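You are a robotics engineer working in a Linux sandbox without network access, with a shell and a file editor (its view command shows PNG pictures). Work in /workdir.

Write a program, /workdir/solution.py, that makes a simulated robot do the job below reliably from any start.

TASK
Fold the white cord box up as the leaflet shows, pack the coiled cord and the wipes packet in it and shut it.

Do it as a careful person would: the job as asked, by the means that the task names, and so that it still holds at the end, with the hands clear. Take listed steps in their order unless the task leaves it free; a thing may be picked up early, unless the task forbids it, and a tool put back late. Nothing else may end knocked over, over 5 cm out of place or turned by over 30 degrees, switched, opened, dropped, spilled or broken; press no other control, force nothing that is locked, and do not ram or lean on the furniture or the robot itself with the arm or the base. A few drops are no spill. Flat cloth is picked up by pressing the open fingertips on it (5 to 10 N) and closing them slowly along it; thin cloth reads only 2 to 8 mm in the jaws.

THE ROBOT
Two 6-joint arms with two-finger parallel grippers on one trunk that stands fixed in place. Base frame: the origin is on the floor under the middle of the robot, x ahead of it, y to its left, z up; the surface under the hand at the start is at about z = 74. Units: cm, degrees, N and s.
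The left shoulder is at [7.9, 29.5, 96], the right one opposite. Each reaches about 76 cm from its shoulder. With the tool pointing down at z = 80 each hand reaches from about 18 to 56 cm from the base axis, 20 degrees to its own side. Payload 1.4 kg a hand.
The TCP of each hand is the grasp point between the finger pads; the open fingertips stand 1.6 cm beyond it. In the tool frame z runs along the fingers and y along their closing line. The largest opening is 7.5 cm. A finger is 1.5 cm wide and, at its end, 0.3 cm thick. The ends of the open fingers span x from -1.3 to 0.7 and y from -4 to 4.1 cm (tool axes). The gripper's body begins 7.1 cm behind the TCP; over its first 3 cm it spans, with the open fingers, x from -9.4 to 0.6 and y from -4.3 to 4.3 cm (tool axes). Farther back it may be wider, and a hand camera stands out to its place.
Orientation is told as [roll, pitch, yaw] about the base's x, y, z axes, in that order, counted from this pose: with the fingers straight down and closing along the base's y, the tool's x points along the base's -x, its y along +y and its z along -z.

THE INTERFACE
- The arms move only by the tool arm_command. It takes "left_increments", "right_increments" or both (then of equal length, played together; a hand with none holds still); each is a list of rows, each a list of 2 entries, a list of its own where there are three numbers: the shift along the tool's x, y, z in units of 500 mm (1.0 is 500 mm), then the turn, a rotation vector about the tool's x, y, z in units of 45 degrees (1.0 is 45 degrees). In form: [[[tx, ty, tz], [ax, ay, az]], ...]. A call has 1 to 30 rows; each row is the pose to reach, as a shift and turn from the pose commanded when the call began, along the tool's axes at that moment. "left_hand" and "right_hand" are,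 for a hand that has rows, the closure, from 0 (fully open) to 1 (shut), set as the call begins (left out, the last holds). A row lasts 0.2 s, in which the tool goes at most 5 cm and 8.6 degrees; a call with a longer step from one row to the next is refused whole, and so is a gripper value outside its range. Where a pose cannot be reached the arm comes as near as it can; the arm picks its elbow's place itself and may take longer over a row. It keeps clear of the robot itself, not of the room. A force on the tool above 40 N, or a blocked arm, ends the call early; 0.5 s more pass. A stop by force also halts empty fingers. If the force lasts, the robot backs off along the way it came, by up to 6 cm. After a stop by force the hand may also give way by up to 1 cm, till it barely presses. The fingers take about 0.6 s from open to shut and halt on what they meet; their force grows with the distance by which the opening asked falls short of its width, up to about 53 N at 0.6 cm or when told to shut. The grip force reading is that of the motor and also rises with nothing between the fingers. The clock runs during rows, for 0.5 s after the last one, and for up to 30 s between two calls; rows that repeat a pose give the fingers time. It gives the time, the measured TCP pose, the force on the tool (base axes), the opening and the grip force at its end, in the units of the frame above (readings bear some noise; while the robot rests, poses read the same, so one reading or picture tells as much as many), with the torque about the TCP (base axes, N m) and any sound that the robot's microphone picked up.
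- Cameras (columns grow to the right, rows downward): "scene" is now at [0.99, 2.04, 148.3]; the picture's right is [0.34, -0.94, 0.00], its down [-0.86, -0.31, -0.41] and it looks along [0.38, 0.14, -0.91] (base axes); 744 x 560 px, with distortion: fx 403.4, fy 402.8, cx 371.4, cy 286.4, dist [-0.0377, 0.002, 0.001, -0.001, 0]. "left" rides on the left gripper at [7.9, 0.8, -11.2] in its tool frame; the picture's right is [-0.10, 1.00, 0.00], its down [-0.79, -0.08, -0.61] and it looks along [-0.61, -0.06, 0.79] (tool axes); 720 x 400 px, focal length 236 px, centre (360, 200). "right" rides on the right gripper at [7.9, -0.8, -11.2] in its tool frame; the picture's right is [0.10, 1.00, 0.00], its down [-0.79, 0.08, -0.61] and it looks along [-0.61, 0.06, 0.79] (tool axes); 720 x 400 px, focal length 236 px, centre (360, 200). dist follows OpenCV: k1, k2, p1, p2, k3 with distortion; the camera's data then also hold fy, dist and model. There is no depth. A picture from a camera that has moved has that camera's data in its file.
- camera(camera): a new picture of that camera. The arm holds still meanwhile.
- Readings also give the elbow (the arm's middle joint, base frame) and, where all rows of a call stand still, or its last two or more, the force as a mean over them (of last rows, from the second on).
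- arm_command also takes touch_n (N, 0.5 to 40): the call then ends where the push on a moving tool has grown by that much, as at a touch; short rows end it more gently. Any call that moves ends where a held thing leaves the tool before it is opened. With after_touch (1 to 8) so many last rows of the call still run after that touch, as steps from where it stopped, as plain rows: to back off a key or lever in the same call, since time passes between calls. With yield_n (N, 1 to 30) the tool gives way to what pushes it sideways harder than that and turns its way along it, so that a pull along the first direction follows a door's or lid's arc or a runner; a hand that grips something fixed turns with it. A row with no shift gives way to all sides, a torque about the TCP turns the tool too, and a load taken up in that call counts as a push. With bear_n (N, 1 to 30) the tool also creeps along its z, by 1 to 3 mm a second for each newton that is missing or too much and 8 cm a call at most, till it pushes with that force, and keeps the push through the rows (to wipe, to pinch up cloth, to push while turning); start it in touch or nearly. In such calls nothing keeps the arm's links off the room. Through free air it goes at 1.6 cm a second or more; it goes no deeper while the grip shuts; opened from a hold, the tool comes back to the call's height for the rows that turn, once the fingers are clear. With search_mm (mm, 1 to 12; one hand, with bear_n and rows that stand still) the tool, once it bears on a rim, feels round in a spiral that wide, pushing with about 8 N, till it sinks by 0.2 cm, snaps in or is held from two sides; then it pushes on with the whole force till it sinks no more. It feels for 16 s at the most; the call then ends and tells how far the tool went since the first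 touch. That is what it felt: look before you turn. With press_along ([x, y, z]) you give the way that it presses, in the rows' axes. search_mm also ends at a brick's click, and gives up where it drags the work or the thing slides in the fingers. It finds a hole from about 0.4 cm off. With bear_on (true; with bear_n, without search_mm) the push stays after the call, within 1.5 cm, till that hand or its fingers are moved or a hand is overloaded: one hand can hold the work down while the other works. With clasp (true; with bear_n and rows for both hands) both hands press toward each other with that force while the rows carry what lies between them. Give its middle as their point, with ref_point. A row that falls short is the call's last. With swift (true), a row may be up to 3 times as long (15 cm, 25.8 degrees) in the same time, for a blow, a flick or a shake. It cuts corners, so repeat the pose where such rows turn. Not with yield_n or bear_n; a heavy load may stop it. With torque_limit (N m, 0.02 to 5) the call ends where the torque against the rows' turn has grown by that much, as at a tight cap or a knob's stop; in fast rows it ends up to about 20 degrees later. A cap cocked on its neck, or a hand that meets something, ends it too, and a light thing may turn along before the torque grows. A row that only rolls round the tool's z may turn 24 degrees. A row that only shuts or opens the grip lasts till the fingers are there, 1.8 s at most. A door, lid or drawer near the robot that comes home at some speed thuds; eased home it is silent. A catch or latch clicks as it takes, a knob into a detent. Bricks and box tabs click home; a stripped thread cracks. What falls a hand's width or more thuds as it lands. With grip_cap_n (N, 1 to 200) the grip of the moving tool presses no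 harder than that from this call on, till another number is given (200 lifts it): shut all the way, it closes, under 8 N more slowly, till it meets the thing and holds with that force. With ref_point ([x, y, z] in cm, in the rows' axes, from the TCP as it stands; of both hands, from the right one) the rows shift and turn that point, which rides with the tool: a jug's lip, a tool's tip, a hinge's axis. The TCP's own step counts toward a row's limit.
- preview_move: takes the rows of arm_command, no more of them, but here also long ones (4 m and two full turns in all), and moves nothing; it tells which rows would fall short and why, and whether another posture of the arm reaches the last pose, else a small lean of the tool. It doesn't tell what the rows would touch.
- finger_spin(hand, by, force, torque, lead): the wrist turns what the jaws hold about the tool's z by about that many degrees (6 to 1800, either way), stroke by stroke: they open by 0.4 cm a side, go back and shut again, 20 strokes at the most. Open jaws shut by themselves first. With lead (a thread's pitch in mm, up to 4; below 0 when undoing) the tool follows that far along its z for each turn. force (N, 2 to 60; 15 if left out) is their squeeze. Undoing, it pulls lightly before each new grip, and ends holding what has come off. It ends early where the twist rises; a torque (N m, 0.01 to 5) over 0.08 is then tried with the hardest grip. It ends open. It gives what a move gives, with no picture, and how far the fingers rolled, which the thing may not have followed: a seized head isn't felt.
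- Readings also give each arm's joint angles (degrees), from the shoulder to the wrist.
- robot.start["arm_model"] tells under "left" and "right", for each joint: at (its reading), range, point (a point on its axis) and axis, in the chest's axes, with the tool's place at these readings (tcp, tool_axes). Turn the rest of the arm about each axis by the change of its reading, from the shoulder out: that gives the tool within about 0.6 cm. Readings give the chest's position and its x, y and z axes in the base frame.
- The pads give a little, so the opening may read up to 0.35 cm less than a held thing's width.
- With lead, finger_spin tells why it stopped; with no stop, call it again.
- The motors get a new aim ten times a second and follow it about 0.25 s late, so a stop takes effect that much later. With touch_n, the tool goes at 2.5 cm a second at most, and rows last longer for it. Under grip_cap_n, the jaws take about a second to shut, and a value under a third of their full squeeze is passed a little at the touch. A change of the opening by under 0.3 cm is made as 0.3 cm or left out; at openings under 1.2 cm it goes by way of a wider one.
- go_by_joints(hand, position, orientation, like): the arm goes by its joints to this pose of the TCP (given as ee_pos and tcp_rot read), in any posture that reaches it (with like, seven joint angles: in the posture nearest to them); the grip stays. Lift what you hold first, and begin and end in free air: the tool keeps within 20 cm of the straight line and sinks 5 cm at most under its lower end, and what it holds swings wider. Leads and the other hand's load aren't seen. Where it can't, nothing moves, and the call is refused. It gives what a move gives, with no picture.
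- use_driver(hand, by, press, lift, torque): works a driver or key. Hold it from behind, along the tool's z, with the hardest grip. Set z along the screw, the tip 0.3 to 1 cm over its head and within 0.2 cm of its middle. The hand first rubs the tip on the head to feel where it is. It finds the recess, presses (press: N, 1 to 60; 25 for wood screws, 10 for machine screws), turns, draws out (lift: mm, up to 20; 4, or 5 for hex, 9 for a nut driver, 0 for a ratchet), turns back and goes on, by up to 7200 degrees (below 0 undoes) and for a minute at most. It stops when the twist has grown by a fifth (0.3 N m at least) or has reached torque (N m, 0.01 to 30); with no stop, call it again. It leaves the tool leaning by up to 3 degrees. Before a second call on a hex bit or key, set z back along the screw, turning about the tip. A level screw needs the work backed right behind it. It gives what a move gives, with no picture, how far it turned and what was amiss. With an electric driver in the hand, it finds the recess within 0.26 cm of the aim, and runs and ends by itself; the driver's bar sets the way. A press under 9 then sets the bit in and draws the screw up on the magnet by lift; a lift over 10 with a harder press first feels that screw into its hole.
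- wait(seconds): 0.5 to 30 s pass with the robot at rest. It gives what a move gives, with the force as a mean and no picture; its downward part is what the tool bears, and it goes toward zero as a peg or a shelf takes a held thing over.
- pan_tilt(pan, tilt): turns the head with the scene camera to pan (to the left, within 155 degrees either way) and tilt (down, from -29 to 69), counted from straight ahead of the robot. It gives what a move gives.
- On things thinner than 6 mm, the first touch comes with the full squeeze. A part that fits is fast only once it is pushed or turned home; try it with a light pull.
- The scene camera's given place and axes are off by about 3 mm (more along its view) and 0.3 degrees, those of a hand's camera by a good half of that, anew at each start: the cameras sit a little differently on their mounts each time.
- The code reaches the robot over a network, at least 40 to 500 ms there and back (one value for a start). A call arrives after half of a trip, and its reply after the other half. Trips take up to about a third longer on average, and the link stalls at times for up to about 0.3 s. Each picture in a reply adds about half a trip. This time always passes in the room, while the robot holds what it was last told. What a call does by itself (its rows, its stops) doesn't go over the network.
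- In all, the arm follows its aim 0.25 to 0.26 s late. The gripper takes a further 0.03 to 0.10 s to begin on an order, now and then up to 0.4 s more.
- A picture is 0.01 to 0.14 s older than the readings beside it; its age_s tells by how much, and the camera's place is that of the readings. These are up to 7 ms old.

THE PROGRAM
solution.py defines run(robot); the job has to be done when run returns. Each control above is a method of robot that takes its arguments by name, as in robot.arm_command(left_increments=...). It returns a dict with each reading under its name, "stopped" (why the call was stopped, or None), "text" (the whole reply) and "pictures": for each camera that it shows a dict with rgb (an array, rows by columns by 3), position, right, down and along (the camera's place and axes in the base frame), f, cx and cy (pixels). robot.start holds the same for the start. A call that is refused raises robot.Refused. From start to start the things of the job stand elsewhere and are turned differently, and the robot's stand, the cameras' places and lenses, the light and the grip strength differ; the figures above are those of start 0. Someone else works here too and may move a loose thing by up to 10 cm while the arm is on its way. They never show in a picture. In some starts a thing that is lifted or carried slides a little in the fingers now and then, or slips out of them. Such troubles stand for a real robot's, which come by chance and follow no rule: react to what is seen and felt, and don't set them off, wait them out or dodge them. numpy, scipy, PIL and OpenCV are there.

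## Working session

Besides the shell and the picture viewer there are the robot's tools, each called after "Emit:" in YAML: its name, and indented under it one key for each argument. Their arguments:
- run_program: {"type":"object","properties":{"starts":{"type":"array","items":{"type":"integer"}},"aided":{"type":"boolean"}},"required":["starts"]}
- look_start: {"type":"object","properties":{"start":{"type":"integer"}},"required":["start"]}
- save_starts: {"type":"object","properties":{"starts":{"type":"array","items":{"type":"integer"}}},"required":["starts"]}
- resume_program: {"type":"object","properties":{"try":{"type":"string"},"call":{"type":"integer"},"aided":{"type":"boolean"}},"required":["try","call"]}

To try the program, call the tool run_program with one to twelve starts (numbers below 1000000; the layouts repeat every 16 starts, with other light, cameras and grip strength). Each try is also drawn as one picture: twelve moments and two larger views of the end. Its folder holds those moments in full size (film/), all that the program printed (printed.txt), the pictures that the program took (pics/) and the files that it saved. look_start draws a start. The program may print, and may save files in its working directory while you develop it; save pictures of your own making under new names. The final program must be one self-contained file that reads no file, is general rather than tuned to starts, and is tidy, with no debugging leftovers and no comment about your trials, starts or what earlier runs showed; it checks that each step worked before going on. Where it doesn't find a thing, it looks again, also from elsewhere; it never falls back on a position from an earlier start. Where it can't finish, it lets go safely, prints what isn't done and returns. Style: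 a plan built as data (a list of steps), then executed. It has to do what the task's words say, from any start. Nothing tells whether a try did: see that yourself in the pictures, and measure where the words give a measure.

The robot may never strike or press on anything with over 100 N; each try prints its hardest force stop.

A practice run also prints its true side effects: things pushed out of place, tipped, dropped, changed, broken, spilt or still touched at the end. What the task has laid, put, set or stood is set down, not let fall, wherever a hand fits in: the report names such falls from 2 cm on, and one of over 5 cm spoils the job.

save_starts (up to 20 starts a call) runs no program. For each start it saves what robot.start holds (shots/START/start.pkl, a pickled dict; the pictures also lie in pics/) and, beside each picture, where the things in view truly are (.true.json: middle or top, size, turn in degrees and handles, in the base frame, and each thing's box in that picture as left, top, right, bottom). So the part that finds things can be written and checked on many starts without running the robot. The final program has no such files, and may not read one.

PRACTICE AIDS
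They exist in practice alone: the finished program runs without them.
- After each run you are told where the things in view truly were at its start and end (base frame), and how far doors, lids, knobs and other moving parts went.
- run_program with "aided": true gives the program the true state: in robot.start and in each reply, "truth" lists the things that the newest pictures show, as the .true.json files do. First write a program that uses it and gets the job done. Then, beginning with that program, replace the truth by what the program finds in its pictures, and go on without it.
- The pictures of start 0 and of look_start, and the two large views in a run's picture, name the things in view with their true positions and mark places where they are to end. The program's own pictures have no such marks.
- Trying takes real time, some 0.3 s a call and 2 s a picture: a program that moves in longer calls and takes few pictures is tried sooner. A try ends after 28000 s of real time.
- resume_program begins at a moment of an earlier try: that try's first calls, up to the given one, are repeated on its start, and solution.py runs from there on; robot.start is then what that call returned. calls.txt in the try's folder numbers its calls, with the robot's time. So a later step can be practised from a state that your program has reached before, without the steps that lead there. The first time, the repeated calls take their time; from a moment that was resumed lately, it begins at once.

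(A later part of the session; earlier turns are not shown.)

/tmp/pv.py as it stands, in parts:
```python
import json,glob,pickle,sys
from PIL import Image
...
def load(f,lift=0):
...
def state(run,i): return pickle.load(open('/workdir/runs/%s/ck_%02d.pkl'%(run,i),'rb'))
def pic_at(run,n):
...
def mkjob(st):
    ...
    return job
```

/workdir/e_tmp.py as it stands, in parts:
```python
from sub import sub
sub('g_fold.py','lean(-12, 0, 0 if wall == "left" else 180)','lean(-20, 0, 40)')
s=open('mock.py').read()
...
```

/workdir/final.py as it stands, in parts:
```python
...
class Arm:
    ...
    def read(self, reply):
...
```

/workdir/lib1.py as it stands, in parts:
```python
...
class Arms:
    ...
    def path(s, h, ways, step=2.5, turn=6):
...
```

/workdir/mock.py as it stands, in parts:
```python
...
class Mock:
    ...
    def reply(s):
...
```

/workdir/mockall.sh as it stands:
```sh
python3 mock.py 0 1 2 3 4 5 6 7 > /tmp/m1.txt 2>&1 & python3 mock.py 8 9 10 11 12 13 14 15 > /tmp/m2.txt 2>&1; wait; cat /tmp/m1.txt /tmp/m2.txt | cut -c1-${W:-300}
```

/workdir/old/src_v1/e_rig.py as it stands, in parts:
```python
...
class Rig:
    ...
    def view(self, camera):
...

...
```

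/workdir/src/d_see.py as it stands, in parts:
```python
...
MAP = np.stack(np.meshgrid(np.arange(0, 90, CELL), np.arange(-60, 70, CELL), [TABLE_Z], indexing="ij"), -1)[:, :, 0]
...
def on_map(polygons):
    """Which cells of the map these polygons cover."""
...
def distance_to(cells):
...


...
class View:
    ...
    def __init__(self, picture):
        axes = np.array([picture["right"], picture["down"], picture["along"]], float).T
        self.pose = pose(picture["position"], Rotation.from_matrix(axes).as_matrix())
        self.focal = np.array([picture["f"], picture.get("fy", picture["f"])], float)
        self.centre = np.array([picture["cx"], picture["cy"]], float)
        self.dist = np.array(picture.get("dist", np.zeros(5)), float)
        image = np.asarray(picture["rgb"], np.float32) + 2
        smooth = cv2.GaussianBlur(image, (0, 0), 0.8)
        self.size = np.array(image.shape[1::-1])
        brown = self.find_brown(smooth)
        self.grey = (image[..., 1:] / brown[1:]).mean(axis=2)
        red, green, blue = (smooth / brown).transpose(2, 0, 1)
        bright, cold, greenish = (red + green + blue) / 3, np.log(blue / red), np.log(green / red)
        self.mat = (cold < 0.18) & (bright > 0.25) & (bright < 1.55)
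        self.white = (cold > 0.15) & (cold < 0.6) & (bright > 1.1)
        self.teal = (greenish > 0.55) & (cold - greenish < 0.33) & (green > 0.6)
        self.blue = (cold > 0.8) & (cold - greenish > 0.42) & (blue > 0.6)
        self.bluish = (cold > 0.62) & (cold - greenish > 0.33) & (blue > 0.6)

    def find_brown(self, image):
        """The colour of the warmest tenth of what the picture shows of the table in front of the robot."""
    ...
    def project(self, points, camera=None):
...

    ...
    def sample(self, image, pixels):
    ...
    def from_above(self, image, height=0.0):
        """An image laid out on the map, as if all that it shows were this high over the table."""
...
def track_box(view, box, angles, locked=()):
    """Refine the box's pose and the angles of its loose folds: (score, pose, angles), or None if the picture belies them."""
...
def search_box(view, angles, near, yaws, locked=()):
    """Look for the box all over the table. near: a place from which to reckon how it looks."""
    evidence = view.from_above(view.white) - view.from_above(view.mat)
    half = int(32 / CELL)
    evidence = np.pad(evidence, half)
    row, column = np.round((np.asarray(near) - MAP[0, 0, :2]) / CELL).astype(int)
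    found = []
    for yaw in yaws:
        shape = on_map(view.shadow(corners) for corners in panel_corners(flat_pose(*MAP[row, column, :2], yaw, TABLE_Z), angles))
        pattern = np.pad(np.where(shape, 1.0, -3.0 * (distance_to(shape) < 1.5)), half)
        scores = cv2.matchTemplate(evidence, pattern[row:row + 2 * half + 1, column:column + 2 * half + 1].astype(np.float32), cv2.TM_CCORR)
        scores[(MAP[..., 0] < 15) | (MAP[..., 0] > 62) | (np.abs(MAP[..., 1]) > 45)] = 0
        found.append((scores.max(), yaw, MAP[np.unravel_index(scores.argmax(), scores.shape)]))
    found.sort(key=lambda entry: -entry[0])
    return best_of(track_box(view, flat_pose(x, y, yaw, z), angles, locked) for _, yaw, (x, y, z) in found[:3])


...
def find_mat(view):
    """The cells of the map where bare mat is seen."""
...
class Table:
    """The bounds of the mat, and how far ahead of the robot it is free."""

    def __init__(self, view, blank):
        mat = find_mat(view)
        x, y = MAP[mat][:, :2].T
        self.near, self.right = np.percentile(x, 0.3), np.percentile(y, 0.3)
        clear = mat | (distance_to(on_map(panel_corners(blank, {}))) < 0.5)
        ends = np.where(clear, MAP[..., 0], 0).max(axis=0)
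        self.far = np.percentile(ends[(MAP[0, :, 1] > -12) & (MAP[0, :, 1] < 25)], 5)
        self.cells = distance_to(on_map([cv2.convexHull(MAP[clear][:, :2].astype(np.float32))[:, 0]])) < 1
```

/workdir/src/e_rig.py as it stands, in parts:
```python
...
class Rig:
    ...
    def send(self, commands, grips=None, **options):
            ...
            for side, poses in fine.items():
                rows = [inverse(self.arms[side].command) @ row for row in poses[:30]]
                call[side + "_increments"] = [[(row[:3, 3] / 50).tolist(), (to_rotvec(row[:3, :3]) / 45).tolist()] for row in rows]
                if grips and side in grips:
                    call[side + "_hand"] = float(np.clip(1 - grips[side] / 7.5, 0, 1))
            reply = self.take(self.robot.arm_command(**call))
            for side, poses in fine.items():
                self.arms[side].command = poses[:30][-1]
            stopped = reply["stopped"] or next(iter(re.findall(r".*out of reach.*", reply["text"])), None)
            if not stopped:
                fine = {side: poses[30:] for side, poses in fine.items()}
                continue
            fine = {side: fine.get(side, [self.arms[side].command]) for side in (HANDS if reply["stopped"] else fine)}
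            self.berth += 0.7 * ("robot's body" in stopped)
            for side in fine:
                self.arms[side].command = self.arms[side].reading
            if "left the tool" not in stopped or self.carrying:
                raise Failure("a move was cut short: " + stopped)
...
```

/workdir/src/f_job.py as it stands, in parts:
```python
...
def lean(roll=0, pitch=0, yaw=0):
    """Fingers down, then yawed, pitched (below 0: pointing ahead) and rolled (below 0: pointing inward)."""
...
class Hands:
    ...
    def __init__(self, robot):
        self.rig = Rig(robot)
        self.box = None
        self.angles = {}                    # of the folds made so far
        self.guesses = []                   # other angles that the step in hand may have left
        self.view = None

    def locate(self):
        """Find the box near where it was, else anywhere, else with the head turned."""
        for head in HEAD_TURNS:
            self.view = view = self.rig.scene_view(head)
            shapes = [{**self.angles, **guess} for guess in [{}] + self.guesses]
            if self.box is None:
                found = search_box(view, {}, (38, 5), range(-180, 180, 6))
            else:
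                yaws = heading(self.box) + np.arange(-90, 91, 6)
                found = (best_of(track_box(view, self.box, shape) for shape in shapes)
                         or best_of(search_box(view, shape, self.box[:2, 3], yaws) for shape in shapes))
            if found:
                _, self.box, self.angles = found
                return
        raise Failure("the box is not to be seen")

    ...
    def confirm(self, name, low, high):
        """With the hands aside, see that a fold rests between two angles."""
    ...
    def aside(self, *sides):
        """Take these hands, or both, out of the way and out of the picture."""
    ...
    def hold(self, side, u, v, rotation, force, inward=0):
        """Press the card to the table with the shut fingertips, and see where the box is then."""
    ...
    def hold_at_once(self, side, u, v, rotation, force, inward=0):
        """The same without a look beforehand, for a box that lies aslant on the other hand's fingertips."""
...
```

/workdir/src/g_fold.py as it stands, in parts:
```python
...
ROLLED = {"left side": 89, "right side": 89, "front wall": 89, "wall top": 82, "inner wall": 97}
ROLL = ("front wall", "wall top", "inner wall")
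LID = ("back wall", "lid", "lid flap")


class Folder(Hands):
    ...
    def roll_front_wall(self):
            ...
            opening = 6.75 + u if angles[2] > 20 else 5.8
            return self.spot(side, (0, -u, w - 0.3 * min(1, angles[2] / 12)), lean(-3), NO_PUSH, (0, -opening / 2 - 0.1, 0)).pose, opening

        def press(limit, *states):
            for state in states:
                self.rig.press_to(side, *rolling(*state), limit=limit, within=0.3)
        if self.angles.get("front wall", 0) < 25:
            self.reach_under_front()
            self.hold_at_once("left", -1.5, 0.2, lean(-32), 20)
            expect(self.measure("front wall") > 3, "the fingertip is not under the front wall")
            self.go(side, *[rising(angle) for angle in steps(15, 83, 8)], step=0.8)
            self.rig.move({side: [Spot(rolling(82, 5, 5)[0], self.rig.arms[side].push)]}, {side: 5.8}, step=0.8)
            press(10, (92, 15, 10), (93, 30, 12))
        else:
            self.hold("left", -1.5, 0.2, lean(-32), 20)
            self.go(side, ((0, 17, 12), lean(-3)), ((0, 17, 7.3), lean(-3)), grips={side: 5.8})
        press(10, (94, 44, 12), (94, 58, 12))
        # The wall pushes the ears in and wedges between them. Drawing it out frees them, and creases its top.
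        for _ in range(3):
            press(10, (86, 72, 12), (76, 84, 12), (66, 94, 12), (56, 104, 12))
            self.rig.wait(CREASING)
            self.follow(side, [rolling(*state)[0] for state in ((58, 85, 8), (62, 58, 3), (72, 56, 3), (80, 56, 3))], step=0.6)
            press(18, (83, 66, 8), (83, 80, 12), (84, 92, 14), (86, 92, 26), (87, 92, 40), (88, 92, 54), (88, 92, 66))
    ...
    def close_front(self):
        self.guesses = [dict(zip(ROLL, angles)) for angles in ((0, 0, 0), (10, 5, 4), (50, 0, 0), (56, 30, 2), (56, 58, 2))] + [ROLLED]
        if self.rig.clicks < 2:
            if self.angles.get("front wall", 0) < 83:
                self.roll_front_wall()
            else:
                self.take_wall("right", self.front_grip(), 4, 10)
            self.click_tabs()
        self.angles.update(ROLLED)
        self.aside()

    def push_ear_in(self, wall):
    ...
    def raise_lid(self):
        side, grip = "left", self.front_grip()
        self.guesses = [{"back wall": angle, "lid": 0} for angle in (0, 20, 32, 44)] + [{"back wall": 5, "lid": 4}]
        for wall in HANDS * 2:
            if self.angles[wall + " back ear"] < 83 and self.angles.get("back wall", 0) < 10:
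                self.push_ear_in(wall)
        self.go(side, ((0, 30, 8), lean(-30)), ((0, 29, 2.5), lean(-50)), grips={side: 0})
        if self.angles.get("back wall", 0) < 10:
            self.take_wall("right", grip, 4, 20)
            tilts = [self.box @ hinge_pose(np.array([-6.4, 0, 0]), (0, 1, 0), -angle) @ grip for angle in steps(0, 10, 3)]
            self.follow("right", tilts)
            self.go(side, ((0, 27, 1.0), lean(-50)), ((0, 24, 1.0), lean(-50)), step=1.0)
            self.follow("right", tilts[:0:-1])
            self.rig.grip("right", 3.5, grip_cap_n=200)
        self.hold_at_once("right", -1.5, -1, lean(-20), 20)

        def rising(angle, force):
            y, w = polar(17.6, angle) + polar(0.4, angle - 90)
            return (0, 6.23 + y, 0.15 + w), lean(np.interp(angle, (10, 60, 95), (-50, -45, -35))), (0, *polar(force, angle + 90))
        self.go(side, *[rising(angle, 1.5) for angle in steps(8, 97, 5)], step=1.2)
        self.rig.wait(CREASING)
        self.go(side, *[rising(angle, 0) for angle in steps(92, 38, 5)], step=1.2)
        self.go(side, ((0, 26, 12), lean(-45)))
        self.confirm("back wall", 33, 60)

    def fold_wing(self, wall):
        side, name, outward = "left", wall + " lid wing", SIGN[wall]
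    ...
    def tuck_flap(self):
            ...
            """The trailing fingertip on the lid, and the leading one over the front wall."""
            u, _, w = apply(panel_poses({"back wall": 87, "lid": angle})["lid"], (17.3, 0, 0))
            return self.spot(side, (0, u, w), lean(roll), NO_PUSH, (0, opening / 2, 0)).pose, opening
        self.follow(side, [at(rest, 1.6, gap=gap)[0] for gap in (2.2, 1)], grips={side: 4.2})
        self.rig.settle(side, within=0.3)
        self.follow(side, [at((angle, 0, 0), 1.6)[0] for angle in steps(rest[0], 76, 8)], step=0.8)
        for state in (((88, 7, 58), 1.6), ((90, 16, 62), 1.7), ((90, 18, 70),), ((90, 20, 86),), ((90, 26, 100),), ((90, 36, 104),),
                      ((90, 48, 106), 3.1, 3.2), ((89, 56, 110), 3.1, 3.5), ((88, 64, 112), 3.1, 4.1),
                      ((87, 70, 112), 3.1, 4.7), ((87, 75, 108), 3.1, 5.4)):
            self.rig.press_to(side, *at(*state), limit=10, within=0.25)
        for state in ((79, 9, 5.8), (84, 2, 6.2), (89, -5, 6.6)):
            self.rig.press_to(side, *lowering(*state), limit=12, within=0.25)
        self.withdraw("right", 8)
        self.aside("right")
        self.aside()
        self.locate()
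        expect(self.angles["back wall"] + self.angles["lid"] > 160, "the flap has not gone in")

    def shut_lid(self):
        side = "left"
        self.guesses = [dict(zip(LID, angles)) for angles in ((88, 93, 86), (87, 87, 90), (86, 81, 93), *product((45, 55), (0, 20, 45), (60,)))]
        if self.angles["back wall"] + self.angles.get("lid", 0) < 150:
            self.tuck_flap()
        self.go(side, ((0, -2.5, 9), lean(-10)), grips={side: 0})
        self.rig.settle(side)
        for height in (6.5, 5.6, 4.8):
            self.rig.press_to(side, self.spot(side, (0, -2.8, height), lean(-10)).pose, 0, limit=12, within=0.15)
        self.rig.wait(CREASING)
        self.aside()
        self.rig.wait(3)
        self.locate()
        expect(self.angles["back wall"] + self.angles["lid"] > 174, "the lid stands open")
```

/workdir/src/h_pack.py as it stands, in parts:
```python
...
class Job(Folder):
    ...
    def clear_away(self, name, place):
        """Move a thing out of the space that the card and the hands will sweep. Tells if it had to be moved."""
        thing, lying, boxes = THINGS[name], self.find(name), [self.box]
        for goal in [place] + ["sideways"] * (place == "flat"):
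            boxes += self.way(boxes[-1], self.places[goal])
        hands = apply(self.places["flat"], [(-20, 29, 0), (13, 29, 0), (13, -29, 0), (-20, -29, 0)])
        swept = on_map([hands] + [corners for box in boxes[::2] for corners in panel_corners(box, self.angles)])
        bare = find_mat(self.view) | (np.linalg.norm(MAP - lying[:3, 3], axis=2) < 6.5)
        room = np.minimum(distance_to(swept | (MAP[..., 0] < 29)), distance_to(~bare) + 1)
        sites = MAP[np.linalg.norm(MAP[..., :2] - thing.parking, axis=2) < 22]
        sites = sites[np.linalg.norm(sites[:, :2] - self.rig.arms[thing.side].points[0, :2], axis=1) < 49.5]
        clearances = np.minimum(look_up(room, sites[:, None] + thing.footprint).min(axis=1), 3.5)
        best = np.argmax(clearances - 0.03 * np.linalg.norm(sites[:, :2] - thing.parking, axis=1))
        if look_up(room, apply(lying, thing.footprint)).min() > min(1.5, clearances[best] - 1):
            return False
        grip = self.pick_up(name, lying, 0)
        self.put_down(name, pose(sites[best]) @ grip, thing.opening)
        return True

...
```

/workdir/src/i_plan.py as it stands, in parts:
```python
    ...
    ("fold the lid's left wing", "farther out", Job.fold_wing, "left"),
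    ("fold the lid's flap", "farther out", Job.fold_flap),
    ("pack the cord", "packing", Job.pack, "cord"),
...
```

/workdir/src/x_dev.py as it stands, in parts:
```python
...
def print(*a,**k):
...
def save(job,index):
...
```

```bash
cd /workdir; cat > /tmp/t4.py <<'Q'
exec(open('/tmp/pv.py').read())
ims=[]
for r in ('078_start37','078_start41','078_start40','078_start35','078_start33','078_start38'):
    st=state(r,1);f=pic_at(r,st['n']);v=load(f,st['rig']['camera_lift'])
    img=np.array(Image.open(f).convert('RGB')).astype(np.float32)+2;sm=cv2.GaussianBlur(img,(0,0),0.8);br=v.find_brown(sm)
    R=st['table']['right']
    ys=np.arange(R+2,R-13,-1.0);P=np.c_[np.full(len(ys),52),ys,np.full(len(ys),74)];px=v.project(P)
    c=np.stack([v.sample((sm/br)[...,k],px) for k in range(3)],1)
    print(r,R,'\n bright',c.mean(1),'\n cold',np.log(c[:,2]/c[:,0]),'\n white',v.sample(v.white,px))
    top=np.stack([v.from_above(img[...,k]) for k in range(3)],-1)
    top[v.from_above(v.white)>0.5]=(255,0,255)
    ims.append(cv2.resize(top[::-1,::-1][30:190,120:290].astype(np.uint8),None,fx=3,fy=3))
Image.fromarray(np.vstack([np.hstack(ims[:3]),np.hstack(ims[3:])])).save('/workdir/v/a.png')
Q
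python3 /tmp/t4.py
```

```text
078_start37 -18.400000000000148 
 bright [1.19 1.19 1.16 1.79 1.93 0.81 0.81 0.82 0.8  0.75 0.69 0.61 0.53 0.93
 1.27] 
 cold [-0.01 -0.02 -0.01  0.41  0.49  0.47  0.46  0.44  0.43  0.43  0.42  0.42
  0.39  0.31  0.31] 
 white [0. 0. 0. 1. 1. 0. 0. 0. 0. 0. 0. 0. 0. 0. 1.]
078_start41 -18.00000000000015 
 bright [1.18 1.19 1.69 1.92 0.87 0.76 0.77 0.8  0.73 0.65 0.57 0.4  0.36 0.86
 0.92] 
 cold [-0.02 -0.02  0.37  0.48  0.5   0.43  0.46  0.4   0.42  0.43  0.43  0.41
  0.37  0.29  0.29] 
 white [0. 0. 1. 1. 0. 0. 0. 0. 0. 0. 0. 0. 0. 0. 0.]
078_start40 -18.800000000000146 
 bright [1.14 1.13 1.12 1.6  1.82 0.79 0.75 0.77 0.79 0.74 0.69 0.63 0.49 0.89
 1.17] 
 cold [-0.02 -0.02 -0.03  0.36  0.51  0.47  0.44  0.43  0.41  0.41  0.42  0.4
  0.4   0.3   0.29] 
 white [0.   0.   0.   1.   1.   0.   0.   0.   0.   0.   0.   0.   0.   0.
 0.77]
078_start35 -23.60000000000013 
 bright [1.11 1.11 1.13 1.69 1.88 0.79 0.83 0.83 0.83 0.84 0.82 0.81 0.79 0.76
 0.8 ] 
 cold [-0.01  0.    0.01  0.42  0.52  0.45  0.42  0.43  0.43  0.43  0.42  0.43
  0.45  0.43  0.42] 
 white [0. 0. 0. 1. 1. 0. 0. 0. 0. 0. 0. 0. 0. 0. 0.]
078_start33 -33.200000000000095 
 bright [1.12 1.1  1.11 1.53 1.88 0.81 0.81 0.8  0.79 0.79 0.79 0.73 0.58 1.86
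 0.76] 
 cold [-0.02 -0.04 -0.04  0.32  0.5   0.49  0.45  0.45  0.46  0.46  0.44  0.42
 -0.13  0.25  0.39] 
 white [0.   0.   0.   1.   1.   0.   0.   0.   0.   0.   0.   0.   0.   0.99
 0.  ]
078_start38 -34.00000000000009 
 bright [1.12 1.11 1.13 1.86 1.88 0.82 0.84 0.85 0.86 0.87 0.88 0.86 0.85 0.8
 0.8 ] 
 cold [-0.02 -0.02  0.01  0.45  0.5   0.46  0.44  0.43  0.43  0.41  0.41  0.42
 -0.01  0.28  0.45] 
 white [0. 0. 0. 1. 1. 0. 0. 0. 0. 0. 0. 0. 0. 0. 0.]
```

View /workdir/v/a.png

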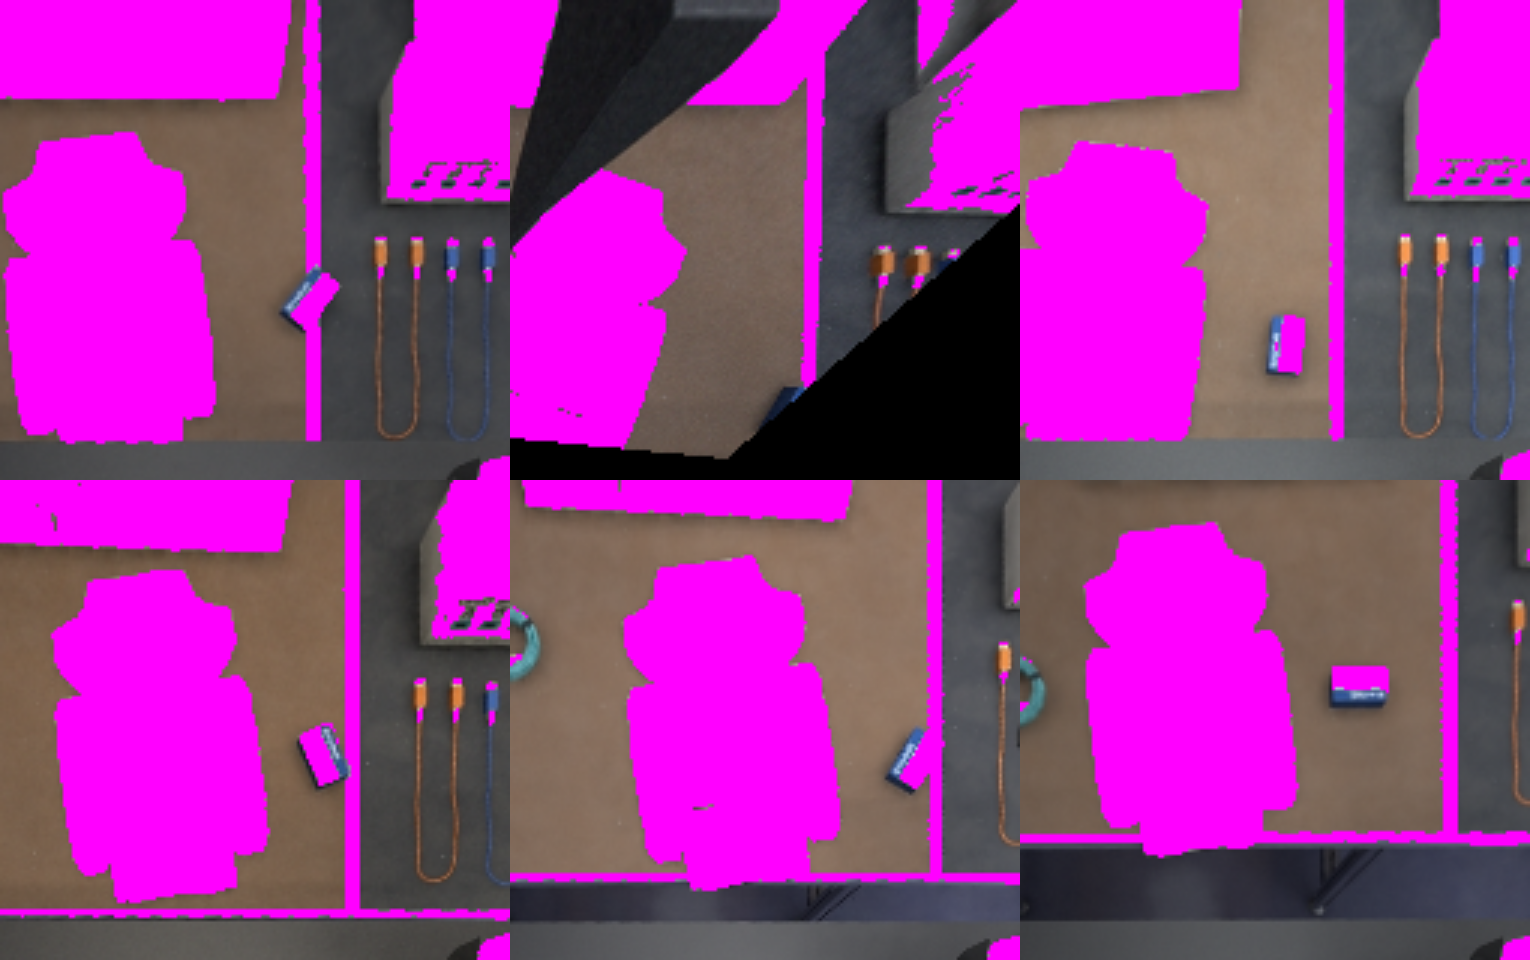

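```bash
cd /workdir; cat > /tmp/e2.py <<'Q'
import sys; sys.path.insert(0,'/workdir'); from sub import sub
# verge
sub('d_see.py','''        self.teal = ''','''        self.dark = (cold > 0.3) & (cold < 0.6) & (bright > 0.5) & (bright < 1.1)
        self.teal = ''')
sub('d_see.py','''    """The bounds of the mat, and how far ahead of the robot it is free."""
''','''    """The bounds of the mat, how far ahead of the robot it is free, and the bare verge of the bench on its right."""
''')
sub('d_see.py','''        self.cells = distance_to(on_map([cv2.convexHull(MAP[clear][:, :2].astype(np.float32))[:, 0]])) < 1
''','''        off = distance_to(on_map([cv2.convexHull(MAP[clear][:, :2].astype(np.float32))[:, 0]]))
        beside = (MAP[..., 1] < self.right + 1) & (MAP[..., 0] > self.near) & (MAP[..., 0] < self.far)
        self.cells = (off < 1) | beside & (off < 12)
        self.verge = beside & ((off < 3) | (off < 8) & (view.from_above(view.dark) > 0.5))
''')
sub('h_pack.py','''        bare = find_mat(self.view) | (np.linalg.norm(MAP - lying[:3, 3], axis=2) < 6.5)
        room = np.minimum(distance_to(swept | (MAP[..., 0] < 29)), distance_to(~bare) + 1)
''','''        bare = find_mat(self.view) | self.table.verge | (np.linalg.norm(MAP - lying[:3, 3], axis=2) < 6.5)
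        room = np.minimum(distance_to(swept | (MAP[..., 0] < 29)), distance_to(~bare) + bare)
''')
sub('d_see.py','''scores[(MAP[..., 0] < 15) | (MAP[..., 0] > 62)''','''scores[(MAP[..., 0] < 15) | (MAP[..., 0] > 56)''')
# locking
sub('f_job.py','''        self.guesses = []                   # other angles that the step in hand may have left
''','''        self.guesses = []                   # other angles that the step in hand may have left
        self.locked = {}                    # the angles that can no longer change
''')
sub('f_job.py','''            shapes = [{**self.angles, **guess} for guess in [{}] + self.guesses]
''','''            shapes = [{**self.angles, **guess, **self.locked} for guess in [{}] + self.guesses]
''')
sub('f_job.py','''track_box(view, self.box, shape) for''','''track_box(view, self.box, shape, self.locked) for''')
sub('f_job.py','''search_box(view, shape, self.box[:2, 3], yaws) for''','''search_box(view, shape, self.box[:2, 3], yaws, self.locked) for''')
sub('g_fold.py','''        self.angles.update(ROLLED)
        self.aside()
''','''        self.locked = {**ROLLED, "left front ear": 90, "right front ear": 90}
        self.angles.update(self.locked)
        self.aside()
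''')
sub('g_fold.py','''        self.confirm("back wall", 33, 60)
''','''        self.confirm("back wall", 33, 60)
        self.locked.update({"left back ear": 90, "right back ear": 90})
''')
# flap at packing
sub('i_plan.py','''("fold the lid's flap", "farther out",''','''("fold the lid's flap", "packing",''')
# spurious reach note
sub('e_rig.py','''            stopped = reply["stopped"] or next(iter(re.findall(r".*out of reach.*", reply["text"])), None)
''','''            still = not np.round([call[side + "_increments"] for side in fine], 6).any()
            stopped = reply["stopped"] or next(iter(re.findall(r".*out of reach.*", "" if still else reply["text"])), None)
''')
# holds
sub('g_fold.py','''self.hold_at_once("left", -1.5, 0.2, lean(-32), 20)''','''self.hold_at_once("left", -2.5, 0.2, lean(-32, -15), 20)''')
sub('g_fold.py','''self.hold("left", -1.5, 0.2, lean(-32), 20)''','''self.hold("left", -2.5, 0.2, lean(-32, -15), 20)''')
# tuck
sub('g_fold.py','''((87, 70, 112), 3.1, 4.7), ((87, 75, 108), 3.1, 5.4)):''','''((87, 70, 112), 3.1, 4.7), ((87, 76, 110), 3.1, 5.4), ((87, 80, 104), 2.1, 5.6)):''')
sub('g_fold.py','''for state in ((79, 9, 5.8), (84, 2, 6.2), (89, -5, 6.6)):''','''for state in ((84, 2, 6.2), (89, -5, 6.6)):''')
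sub('g_fold.py','''self.angles["lid"] > 160, "the flap''','''self.angles["lid"] > TUCKED, "the flap''')
sub('g_fold.py','''self.angles.get("lid", 0) < 150:''','''self.angles.get("lid", 0) < TUCKED:''')
sub('g_fold.py','''self.angles["lid"] > 174, "the lid''','''self.angles["lid"] > SHUT, "the lid''')
sub('g_fold.py','''LID = ("back wall", "lid", "lid flap")
''','''LID = ("back wall", "lid", "lid flap")
TUCKED, SHUT = 171, 177                     # degrees that the back wall and the lid make together
''')
sub('g_fold.py','''((88, 93, 86), (87, 87, 90), (86, 81, 93), *product''','''((88, 93, 86), (87, 87, 90), (85, 76, 90), *product''')
Q
python3 /tmp/e2.py; bash mk.sh; bash mockall.sh; grep -n "==== step 19" -A60 runs/078_start38/log.txt | head -75 | cut -c1-200
```

```text
Traceback (most recent call last):
  File "/workdir/mock.py", line 65, in <module>
    if st[1]: job.arrange(st[1])
              ~~~~~~~~~~~^^^^^^^
  File "<string>", line 1419, in arrange
  File "<string>", line 1419, in <genexpr>
  File "<string>", line 1502, in clear_away
AttributeError: 'Table' object has no attribute 'verge'
Traceback (most recent call last):
  File "/workdir/mock.py", line 65, in <module>
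    if st[1]: job.arrange(st[1])
              ~~~~~~~~~~~^^^^^^^
  File "<string>", line 1419, in arrange
  File "<string>", line 1419, in <genexpr>
  File "<string>", line 1502, in clear_away
AttributeError: 'Table' object has no attribute 'verge'
565:==== step 19 shut the lid call 557 t 1428
566-558 LOC 37.4 5.1 y84.6 Ls107 Rs88 Lf90 Rf85 Lb87 Rb88 F88 T77 I99 B41 D-2 Lw89 Rw90 P54 || Ls89 Lb91 Rb90 B38 Lw90 Rw89 P53 | 37.3 5.5 74.1 y84.1 t0 C(39.8 5.5 75.1 y154 t0) W(32.1 5.9 75.1 y85 t0
567-559 shut_lid:1317>tuck_flap>approach:981  r(-5.1 8.1 7.7) e(-1.6 1.1 -1.3) p(0 0 0) w0.00 | Ls89 Rs89 Lb91 Rb90 F89 T82 I97 B38 Lw90 Rw89 P53 | 37.3 5.5 74.1 y84.1 t0
568-560 LOC 37.4 5.1 y84.7 Ls108 Rs88 Lf90 Rf85 Lb87 Rb90 F87 T77 I99 B42 D-3 Lw89 Rw90 P53 || Ls89 Rs89 Lb91 Rb90 F89 T82 I97 B38 Lw90 Rw89 P53 | 37.3 5.5 74.1 y84.1 t0 C(39.8 5.5 75.1 y154 t0) W(32.
569-561 shut_lid:1317>tuck_flap:1281  r(-4.2 6.2 5.7) e(-0.7 0.3 -0.3) p(0 0 0) w0.00 | Ls89 Rs89 Lb91 Rb90 F89 T82 I97 B38 Lw90 Rw89 P53 | 37.3 5.5 74.1 y84.1 t0
570-562 shut_lid:1317>tuck_flap:1282  r(-3.0 5.7 6.2) e(0.5 -0.2 0.2) p(0 0 0) w0.00 | Ls89 Rs89 Lb91 Rb90 F89 T82 I97 B38 Lw90 Rw89 P53 | 37.3 5.5 74.1 y84.1 t0
571-563 shut_lid:1317>tuck_flap:1282  r(-4.1 6.2 5.6) e(-0.6 0.4 -0.4) p(0 0 0) w0.00 | Ls89 Rs89 Lb91 Rb90 F89 T82 I97 B38 Lw90 Rw89 P53 | 37.3 5.5 74.1 y84.1 t0
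572-564 shut_lid:1317>tuck_flap:1282  r(-3.6 6.1 5.8) e(-0.1 0.3 -0.2) p(0 0 0) w0.00 | Ls89 Rs89 Lb91 Rb90 F89 T82 I97 B38 Lw90 Rw89 P53 | 37.3 5.5 74.1 y84.1 t0
573-565 shut_lid:1317>tuck_flap:1282  r(-3.5 5.8 6.0) e(0.0 -0.1 -0.0) p(0 0 0) w0.00 | Ls89 Rs89 Lb91 Rb90 F89 T82 I97 B38 Lw90 Rw89 P53 | 37.3 5.5 74.1 y84.1 t0
574-566 shut_lid:1317>tuck_flap:1283  r(-3.4 5.8 5.0) e(0.1 -0.0 -0.1) p(0 0 -8) w0.00 | Ls89 Rs89 Lb91 Rb90 F90 T82 I97 B38 Lw90 Rw89 P53 | 37.3 5.5 74.1 y84.1 t0
575-567 shut_lid:1317>tuck_flap:1298  l(-0.3 21.6 10.1) e(-0.3 0.1 -0.1) p(0 0 0) w4.18 | Ls89 Rs89 Lb91 Rb90 F90 T82 I97 B38 Lw90 Rw89 P53 | 37.4 5.5 74.1 y84.1 t0
576-568 shut_lid:1317>tuck_flap:1299  l(0.1 21.3 10.2) e(0.1 -0.1 -0.0) p(0 0 0) w4.18 | Ls89 Rs89 Lb91 Rb90 F90 T82 I97 B38 Lw90 Rw89 P53 | 37.4 5.5 74.1 y84.1 t0
577-569 shut_lid:1317>tuck_flap:1300  l(-0.1 10.5 15.3) e(-0.1 0.2 -0.2) p(0 0 0) w4.18 | Ls89 Rs89 Lb91 Rb90 F90 T82 I97 B74 D4 Lw90 Rw89 P54 | 37.4 5.5 74.1 y84.1 t0
578-570 shut_lid:1317>tuck_flap:1304  l(-0.1 5.2 15.4) e(-0.1 0.0 -0.0) p(0 0 0) w3.87 | Ls89 Rs89 Lb91 Rb90 F91 T82 I97 B90 D7 Lw90 Rw89 P54 | 37.4 5.5 74.1 y84.1 t0
579-571 shut_lid:1317>tuck_flap:1304  l(-0.1 2.6 14.8) e(-0.1 -0.0 0.1) p(0 0 0) w3.87 | Ls89 Rs89 Lb91 Rb90 F91 T82 I97 B91 D18 Lw90 Rw89 P54 | 37.4 5.5 74.1 y84.1 t0
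580-572 shut_lid:1317>tuck_flap:1304  l(0.1 1.0 14.8) e(0.1 -0.6 0.3) p(0 0 0) w4.88 | Ls89 Rs89 Lb91 Rb90 F91 T82 I97 B90 D19 Lw90 Rw89 P63 | 37.4 5.5 74.1 y84.1 t0
581-573 shut_lid:1317>tuck_flap:1304  l(0.1 1.8 14.4) e(0.1 0.2 -0.1) p(-0 1 -2) w4.88 | Ls89 Rs89 Lb91 Rb90 F91 T82 I97 B90 D17 Lw90 Rw89 P78 | 37.4 5.5 74.1 y84.1 t0
582-574 shut_lid:1317>tuck_flap:1304  l(-0.0 1.6 14.4) e(-0.0 -0.0 -0.1) p(-0 0 -2) w4.88 | Ls89 Rs89 Lb91 Rb90 F91 T82 I97 B90 D17 Lw90 Rw89 P79 | 37.4 5.5 74.1 y84.1 t0
583-575 shut_lid:1317>tuck_flap:1304  l(0.0 0.8 13.9) e(0.0 -0.6 0.1) p(-0 0 -2) w4.40 | Ls89 Rs89 Lb91 Rb90 F90 T82 I97 B90 D23 Lw90 Rw89 P80 | 37.4 5.5 74.1 y84.1 t0
584-576 shut_lid:1317>tuck_flap:1304  l(0.1 1.6 14.0) e(0.1 0.2 0.1) p(-0 2 -2) w4.40 | Ls89 Rs89 Lb91 Rb90 F90 T82 I97 B90 D20 Lw90 Rw89 P88 | 37.4 5.6 74.1 y84.1 t0
585-577 shut_lid:1317>tuck_flap:1304  l(-0.1 1.3 13.6) e(-0.1 -0.1 -0.3) p(-0 1 -2) w4.40 | Ls89 Rs89 Lb91 Rb90 F90 T82 I97 B90 D21 Lw90 Rw89 P92 | 37.4 5.6 74.1 y84.1 t0
586-578 shut_lid:1317>tuck_flap:1304  l(0.0 1.7 13.8) e(0.0 0.3 -0.0) p(-1 2 -1) w4.40 | Ls89 Rs89 Lb91 Rb90 F91 T82 I97 B90 D20 Lw90 Rw89 P91 | 37.4 5.6 74.1 y84.1 t0
587-579 shut_lid:1317>tuck_flap:1304  l(-0.2 1.4 13.9) e(-0.2 -0.0 0.1) p(-0 1 -2) w4.40 | Ls89 Rs89 Lb91 Rb90 F91 T82 I97 B90 D20 Lw90 Rw89 P90 | 37.4 5.6 74.1 y84.1 t0
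588-580 shut_lid:1317>tuck_flap:1304  l(-0.1 0.0 13.2) e(-0.1 -0.7 0.2) p(-0 1 -2) w3.81 | Ls89 Rs89 Lb91 Rb90 F90 T82 I97 B90 D29 Lw90 Rw89 P90 | 37.4 5.6 74.1 y84.1 t0
589-581 shut_lid:1317>tuck_flap:1304  l(-0.0 0.8 13.1) e(-0.0 0.1 0.1) p(-0 2 -3) w3.81 | Ls89 Rs89 Lb91 Rb90 F90 T82 I97 B89 D29 Lw90 Rw89 P100 | 37.4 5.6 74.1 y84.1 t0
590-582 shut_lid:1317>tuck_flap:1304  l(-0.1 -0.6 11.7) e(-0.1 -0.0 -0.1) p(-0 2 -3) w3.54 | Ls89 Rs89 Lb91 Rb90 F90 T82 I97 B90 D38 Lw90 Rw89 P106 | 37.4 5.6 74.1 y84.1 t0
591-583 shut_lid:1317>tuck_flap:1304  l(-0.1 -1.7 10.0) e(-0.1 0.1 -0.1) p(-0 2 -3) w3.61 | Ls89 Rs89 Lb91 Rb90 F90 T82 I97 B87 D54 Lw90 Rw89 P106 | 37.4 5.6 74.1 y84.1 t0
592-584 shut_lid:1317>tuck_flap:1304  l(-0.1 -2.0 8.8) e(-0.1 -0.0 -0.2) p(-0 2 -3) w3.61 | Ls89 Rs89 Lb89 Rb89 F90 T82 I97 B83 D66 Lw90 Rw89 P103 | 37.4 5.6 74.1 y84.1 t0
593-585 shut_lid:1317>tuck_flap:1304  l(-0.2 -2.4 7.5) e(-0.2 -0.3 -0.3) p(-0 2 -3) w4.05 | Ls89 Rs89 Lb89 Rb89 F90 T82 I97 B85 D73 Lw90 Rw89 P99 | 37.4 5.6 74.1 y84.1 t0
594-586 shut_lid:1317>tuck_flap:1304  l(-0.1 -2.3 7.4) e(-0.1 -0.3 -0.4) p(-0 3 -4) w4.03 | Ls89 Rs89 Lb89 Rb89 F90 T82 I97 B85 D73 Lw90 Rw89 P100 | 37.4 5.6 74.1 y84.1 t0
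595-587 shut_lid:1317>tuck_flap:1304  l(0.0 -2.0 8.0) e(0.0 0.0 0.2) p(-0 3 -2) w4.03 | Ls89 Rs89 Lb89 Rb89 F90 T82 I97 B84 D71 Lw90 Rw89 P104 | 37.4 5.6 74.1 y84.1 t0
596-588 shut_lid:1317>tuck_flap:1304  l(-0.2 -1.7 7.1) e(-0.2 0.2 0.1) p(-0 3 -2) w4.47 | Ls89 Rs89 Lb89 Rb89 F90 T82 I97 B85 D73 Lw90 Rw89 P110 | 37.4 5.6 74.1 y84.3 t0
597-589 shut_lid:1317>tuck_flap:1304  l(-0.1 -1.7 6.9) e(-0.1 0.2 -0.0) p(0 3 -2) w4.47 | Ls89 Rs89 Lb89 Rb89 F90 T82 I97 B85 D73 Lw90 Rw89 P111 | 37.4 5.6 74.1 y84.3 t0
598-590 shut_lid:1317>tuck_flap:1304  l(-0.2 -1.6 5.7) e(-0.2 0.3 -0.4) p(0 3 -2) w5.02 | Ls89 Rs89 Lb89 Rb89 F90 T82 I97 B86 D81 Lw89 Rw89 P113 | 37.4 5.6 74.1 y84.3 t0
599-591 shut_lid:1317>tuck_flap:1304  l(-0.2 -1.6 5.7) e(-0.2 0.3 -0.4) p(-0 2 -3) w5.32 | Ls89 Rs89 Lb89 Rb89 F90 T82 I97 B86 D81 Lw89 Rw89 P109 | 37.4 5.6 74.1 y84.3 t0
600-592 shut_lid:1317>tuck_flap:1304  l(-0.2 -1.7 5.8) e(-0.2 0.2 -0.3) p(0 2 -1) w5.32 | Ls89 Rs89 Lb89 Rb89 F90 T82 I97 B86 D81 Lw89 Rw89 P109 | 37.4 5.6 74.1 y84.3 t0
601-593 shut_lid:1317>tuck_flap:1304  l(-0.1 -2.0 6.0) e(-0.1 -0.1 -0.1) p(0 2 1) w5.32 | Ls89 Rs89 Lb89 Rb89 F90 T82 I97 B86 D79 Lw89 Rw89 P103 | 37.4 5.6 74.1 y84.3 t0
602-594 shut_lid:1317>tuck_flap:1306  l(-0.1 -2.0 6.6) e(-0.1 0.6 0.6) p(0 2 1) w5.83 | Ls89 Rs89 Lb89 Rb89 F90 T82 I97 B85 D75 Lw89 Rw89 P93 | 37.4 5.6 74.1 y84.3 t0
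603-595 shut_lid:1317>tuck_flap:1306  l(-0.1 -2.1 6.4) e(-0.1 0.5 0.4) p(0 0 -2) w5.83 | Ls89 Rs89 Lb89 Rb89 F90 T82 I97 B85 D76 Lw89 Rw89 P92 | 37.4 5.6 74.1 y84.3 t0
604-596 shut_lid:1317>tuck_flap:1306  l(-0.3 -2.3 6.4) e(-0.3 0.2 0.4) p(0 -0 -3) w5.83 | Ls89 Rs89 Lb89 Rb89 F90 T82 I97 B85 D76 Lw89 Rw89 P92 | 37.4 5.6 74.1 y84.3 t0
605-597 shut_lid:1317>tuck_flap:1306  l(-0.1 -2.2 6.4) e(-0.1 0.4 0.3) p(1 -1 -4) w5.85 | Ls89 Rs89 Lb89 Rb89 F90 T82 I97 B85 D76 Lw89 Rw89 P92 | 37.4 5.6 74.1 y84.3 t0
606-598 shut_lid:1317>tuck_flap:1306  l(-0.2 -2.4 6.4) e(-0.2 0.1 0.3) p(1 -1 -5) w5.85 | Ls89 Rs89 Lb89 Rb89 F90 T82 I97 B85 D76 Lw89 Rw89 P92 | 37.4 5.6 74.1 y84.3 t0
607-599 shut_lid:1317>tuck_flap:1306  l(-0.1 -2.3 6.7) e(-0.1 0.6 0.8) p(1 -1 -5) w6.27 | Ls89 Rs89 Lb89 Rb89 F90 T83 I96 B85 D76 Lw89 Rw89 P91 | 37.4 5.6 74.1 y84.3 t0
608-600 shut_lid:1317>tuck_flap:1306  l(-0.2 -2.4 6.5) e(-0.2 0.5 0.6) p(1 -3 -8) w6.27 | Ls89 Rs89 Lb89 Rb89 F90 T84 I95 B85 D76 Lw89 Rw89 P91 | 37.4 5.6 74.1 y84.3 t0
609-601 shut_lid:1317>tuck_flap:1306  l(-0.3 -2.6 6.5) e(-0.3 0.3 0.6) p(1 -4 -10) w6.27 | Ls89 Rs89 Lb89 Rb89 F90 T86 I93 B85 D76 Lw89 Rw89 P91 | 37.4 5.6 74.1 y84.3 t0
610-602 shut_lid:1317>tuck_flap:1306  l(-0.3 -2.6 6.5) e(-0.3 0.3 0.6) p(1 -5 -11) w6.27 | Ls89 Rs89 Lb89 Rb89 F90 T87 I92 B85 D76 Lw89 Rw89 P90 | 37.4 5.6 74.1 y84.3 t0
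611-603 shut_lid:1317>tuck_flap:1306  l(-0.3 -2.6 6.4) e(-0.3 0.3 0.6) p(1 -5 -11) w6.27 | Ls89 Rs89 Lb89 Rb89 F90 T88 I92 B85 D76 Lw89 Rw89 P90 | 37.4 5.6 74.1 y84.3 t0
612-604 shut_lid:1317>tuck_flap:1306  l(-0.2 -2.7 6.9) e(-0.2 0.4 1.2) p(1 -5 -11) w6.60 | Ls89 Rs89 Lb89 Rb89 F90 T88 I91 B85 D76 Lw89 Rw89 P90 | 37.4 5.6 74.1 y84.3 t0
613-605 shut_lid:1317>tuck_flap:1306  l(-0.2 -2.8 6.8) e(-0.2 0.4 1.1) p(1 -6 -10) w6.60 | Ls89 Rs89 Lb89 Rb89 F89 T89 I90 B85 D76 Lw89 Rw89 P90 | 37.4 5.6 74.1 y84.3 t0
614-606 shut_lid:1317>tuck_flap:1306  l(-0.2 -2.8 6.8) e(-0.2 0.4 1.1) p(1 -6 -11) w6.60 | Ls89 Rs89 Lb89 Rb89 F89 T90 I90 B85 D76 Lw89 Rw89 P90 | 37.4 5.6 74.1 y84.3 t0
615-607 shut_lid:1317>tuck_flap:1306  l(-0.2 -2.8 6.8) e(-0.2 0.4 1.1) p(1 -5 -11) w6.60 | Ls89 Rs89 Lb89 Rb89 F89 T90 I89 B85 D76 Lw89 Rw89 P90 | 37.4 5.6 74.1 y84.3 t0
616-608 shut_lid:1317>tuck_flap:1306  l(-0.2 -2.8 6.8) e(-0.2 0.3 1.1) p(1 -5 -11) w6.60 | Ls89 Rs89 Lb89 Rb89 F89 T90 I89 B85 D76 Lw89 Rw89 P90 | 37.4 5.6 74.1 y84.3 t0
617-609 withdraw:959>retreat>ease:943  r(-3.4 5.7 5.2) e(0.1 -0.2 0.1) p(0 0 0) w0.00 | Ls89 Rs89 Lb89 Rb89 F89 T91 I88 B85 D76 Lw89 Rw89 P90 | 37.4 5.6 74.1 y84.3 t0
618-610 tuck_flap:1307>withdraw>retreat:950  r(-2.9 12.6 9.3) e(0.6 -0.1 -0.1) p(0 0 0) w0.00 | Ls89 Rs89 Lb89 Rb89 F89 T91 I88 B85 D76 Lw89 Rw89 P90 | 37.4 5.6 74.1 y84.3 t0
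619-611 shut_lid:1317>tuck_flap>aside:977  r(-3.1 40.4 24.6) e(0.6 -0.3 0.2) p(0 0 0) w0.00 | Ls89 Rs89 Lb89 Rb89 F89 T91 I88 B85 D76 Lw89 Rw89 P90 | 37.4 5.6 74.1 y84.3 t0
620-612 rise:955>retreat>ease:943  l(-0.1 -2.7 7.0) e(-0.1 0.5 1.3) p(0 0 0) w6.58 | Ls89 Rs89 Lb89 Rb89 F89 T91 I88 B85 D76 Lw89 Rw89 P90 | 37.4 5.6 74.1 y84.1 t0
621-613 aside:975>rise>retreat:950  l(0.4 -3.1 18.5) e(0.4 0.0 -0.5) p(0 0 0) w6.58 | Ls89 Rs89 Lb89 Rb89 F89 T91 I88 B85 D76 Lw89 Rw89 P90 | 37.4 5.6 74.1 y84.1 t0
622-614 shut_lid:1317>tuck_flap>aside:977  l(-10.5 28.9 24.3) e(-0.3 -0.1 -0.0) p(0 0 0) w6.58 | Ls89 Lb89 Rb89 T91 B85 D76 Lw89 Rw89 P90 | 37.4 5.6 74.1 y84.0 t0
623-615 LOC 37.6 4.6 y84.4 Ls111 Rs90 Lf90 Rf85 Lb87 Rb90 F94 T78 I99 B78 D84 Lw89 Rw90 P92 || Ls89 Rs89 F89 T91 B85 D76 Lw89 P90 | 37.4 5.6 74.1 y84.1 t0 C(39.9 5.5 75.1 y154 t0) W(32.2 6.0 75.1 y85 
624-616 shut_lid:1318  l(-0.3 -2.6 8.7) e(-0.3 -0.1 -0.3) p(0 0 0) w0.00 | Ls89 Rs89 F89 T91 B85 D76 Lw89 P90 | 37.4 5.6 74.1 y84.1 t0
625-617 shut_lid:1319  l(0.3 -2.9 9.2) e(0.3 -0.4 0.2) p(0 0 0) w0.00 | Ls89 Rs89 F89 T91 B85 D76 Lw89 P90 | 37.4 5.6 74.1 y84.1 t0
--
650:==== step 19 shut the lid call 642 t 1585
651-643 LOC 37.5 4.3 y84.4 Ls110 Rs91 Lf89 Rf85 Lb87 Rb90 F96 T79 I99 B76 D85 Lw89 Rw90 P88 || Ls90 Rs90 F89 T95 B85 D76 Lw89 P90 | 37.4 5.4 74.2 y84.3 t0 C(39.9 5.3 75.1 y154 t0) W(32.2 5.8 75.2 y85 
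652-644 shut_lid:1318  l(-0.1 -2.2 8.7) e(-0.1 0.3 -0.3) p(0 0 0) w0.00 | Ls90 Rs90 F89 T95 B85 D76 Lw89 P90 | 37.4 5.4 74.2 y84.3 t0
653-645 shut_lid:1319  l(0.3 -2.8 9.1) e(0.3 -0.3 0.1) p(0 0 0) w0.00 | Ls90 Rs90 F89 T95 B85 D76 Lw89 P90 | 37.4 5.4 74.2 y84.3 t0
654-646 shut_lid:1319  l(-0.0 -2.5 9.0) e(-0.0 0.0 0.0) p(0 0 0) w0.00 | Ls90 Rs90 F89 T95 B85 D76 Lw89 P90 | 37.4 5.4 74.2 y84.3 t0
655-647 shut_lid:1321  l(-0.1 -2.6 8.0) e(-0.1 0.2 1.5) p(0 0 0) w0.00 | Ls90 Rs90 F89 T95 B85 D76 Lw89 P90 | 37.4 5.4 74.1 y84.3 t0
656-648 shut_lid:1321  l(-0.1 -2.6 7.9) e(-0.1 0.2 1.4) p(1 -2 -6) w0.00 | Ls90 Rs90 F89 T95 B85 D76 Lw89 P90 | 37.4 5.4 74.1 y84.3 t0
657-649 shut_lid:1321  l(-0.1 -2.7 7.9) e(-0.1 0.1 1.4) p(1 -4 -11) w0.00 | Ls90 Rs90 F89 T95 B85 D76 Lw89 P90 | 37.4 5.4 74.1 y84.5 t0
658-650 shut_lid:1321  l(-0.0 -2.6 7.8) e(-0.0 0.2 1.3) p(1 -4 -11) w0.00 | Ls90 Rs90 F89 T95 B85 D76 Lw89 P90 | 37.4 5.4 74.1 y84.5 t0
659-651 shut_lid:1321  l(-0.0 -2.6 7.8) e(-0.0 0.2 1.3) p(1 -4 -11) w0.00 | Ls90 Rs90 F89 T95 B85 D76 Lw89 P90 | 37.4 5.4 74.1 y84.5 t0
660-652 shut_lid:1321  l(-0.0 -2.7 7.8) e(-0.0 0.1 2.2) p(1 -4 -11) w0.00 | Ls90 Rs90 F89 T95 B85 D76 Lw89 P90 | 37.4 5.4 74.1 y84.5 t0
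661-653 shut_lid:1321  l(-0.0 -2.6 7.7) e(-0.0 0.2 2.1) p(1 -4 -11) w0.00 | Ls90 Rs90 F89 T95 B85 D76 Lw89 P90 | 37.4 5.4 74.1 y84.5 t0
662-654 shut_lid:1321  l(-0.1 -2.6 7.7) e(-0.1 0.2 2.1) p(1 -4 -11) w0.00 | Ls90 Rs90 F89 T95 B85 D76 Lw89 P90 | 37.4 5.4 74.1 y84.3 t0
```

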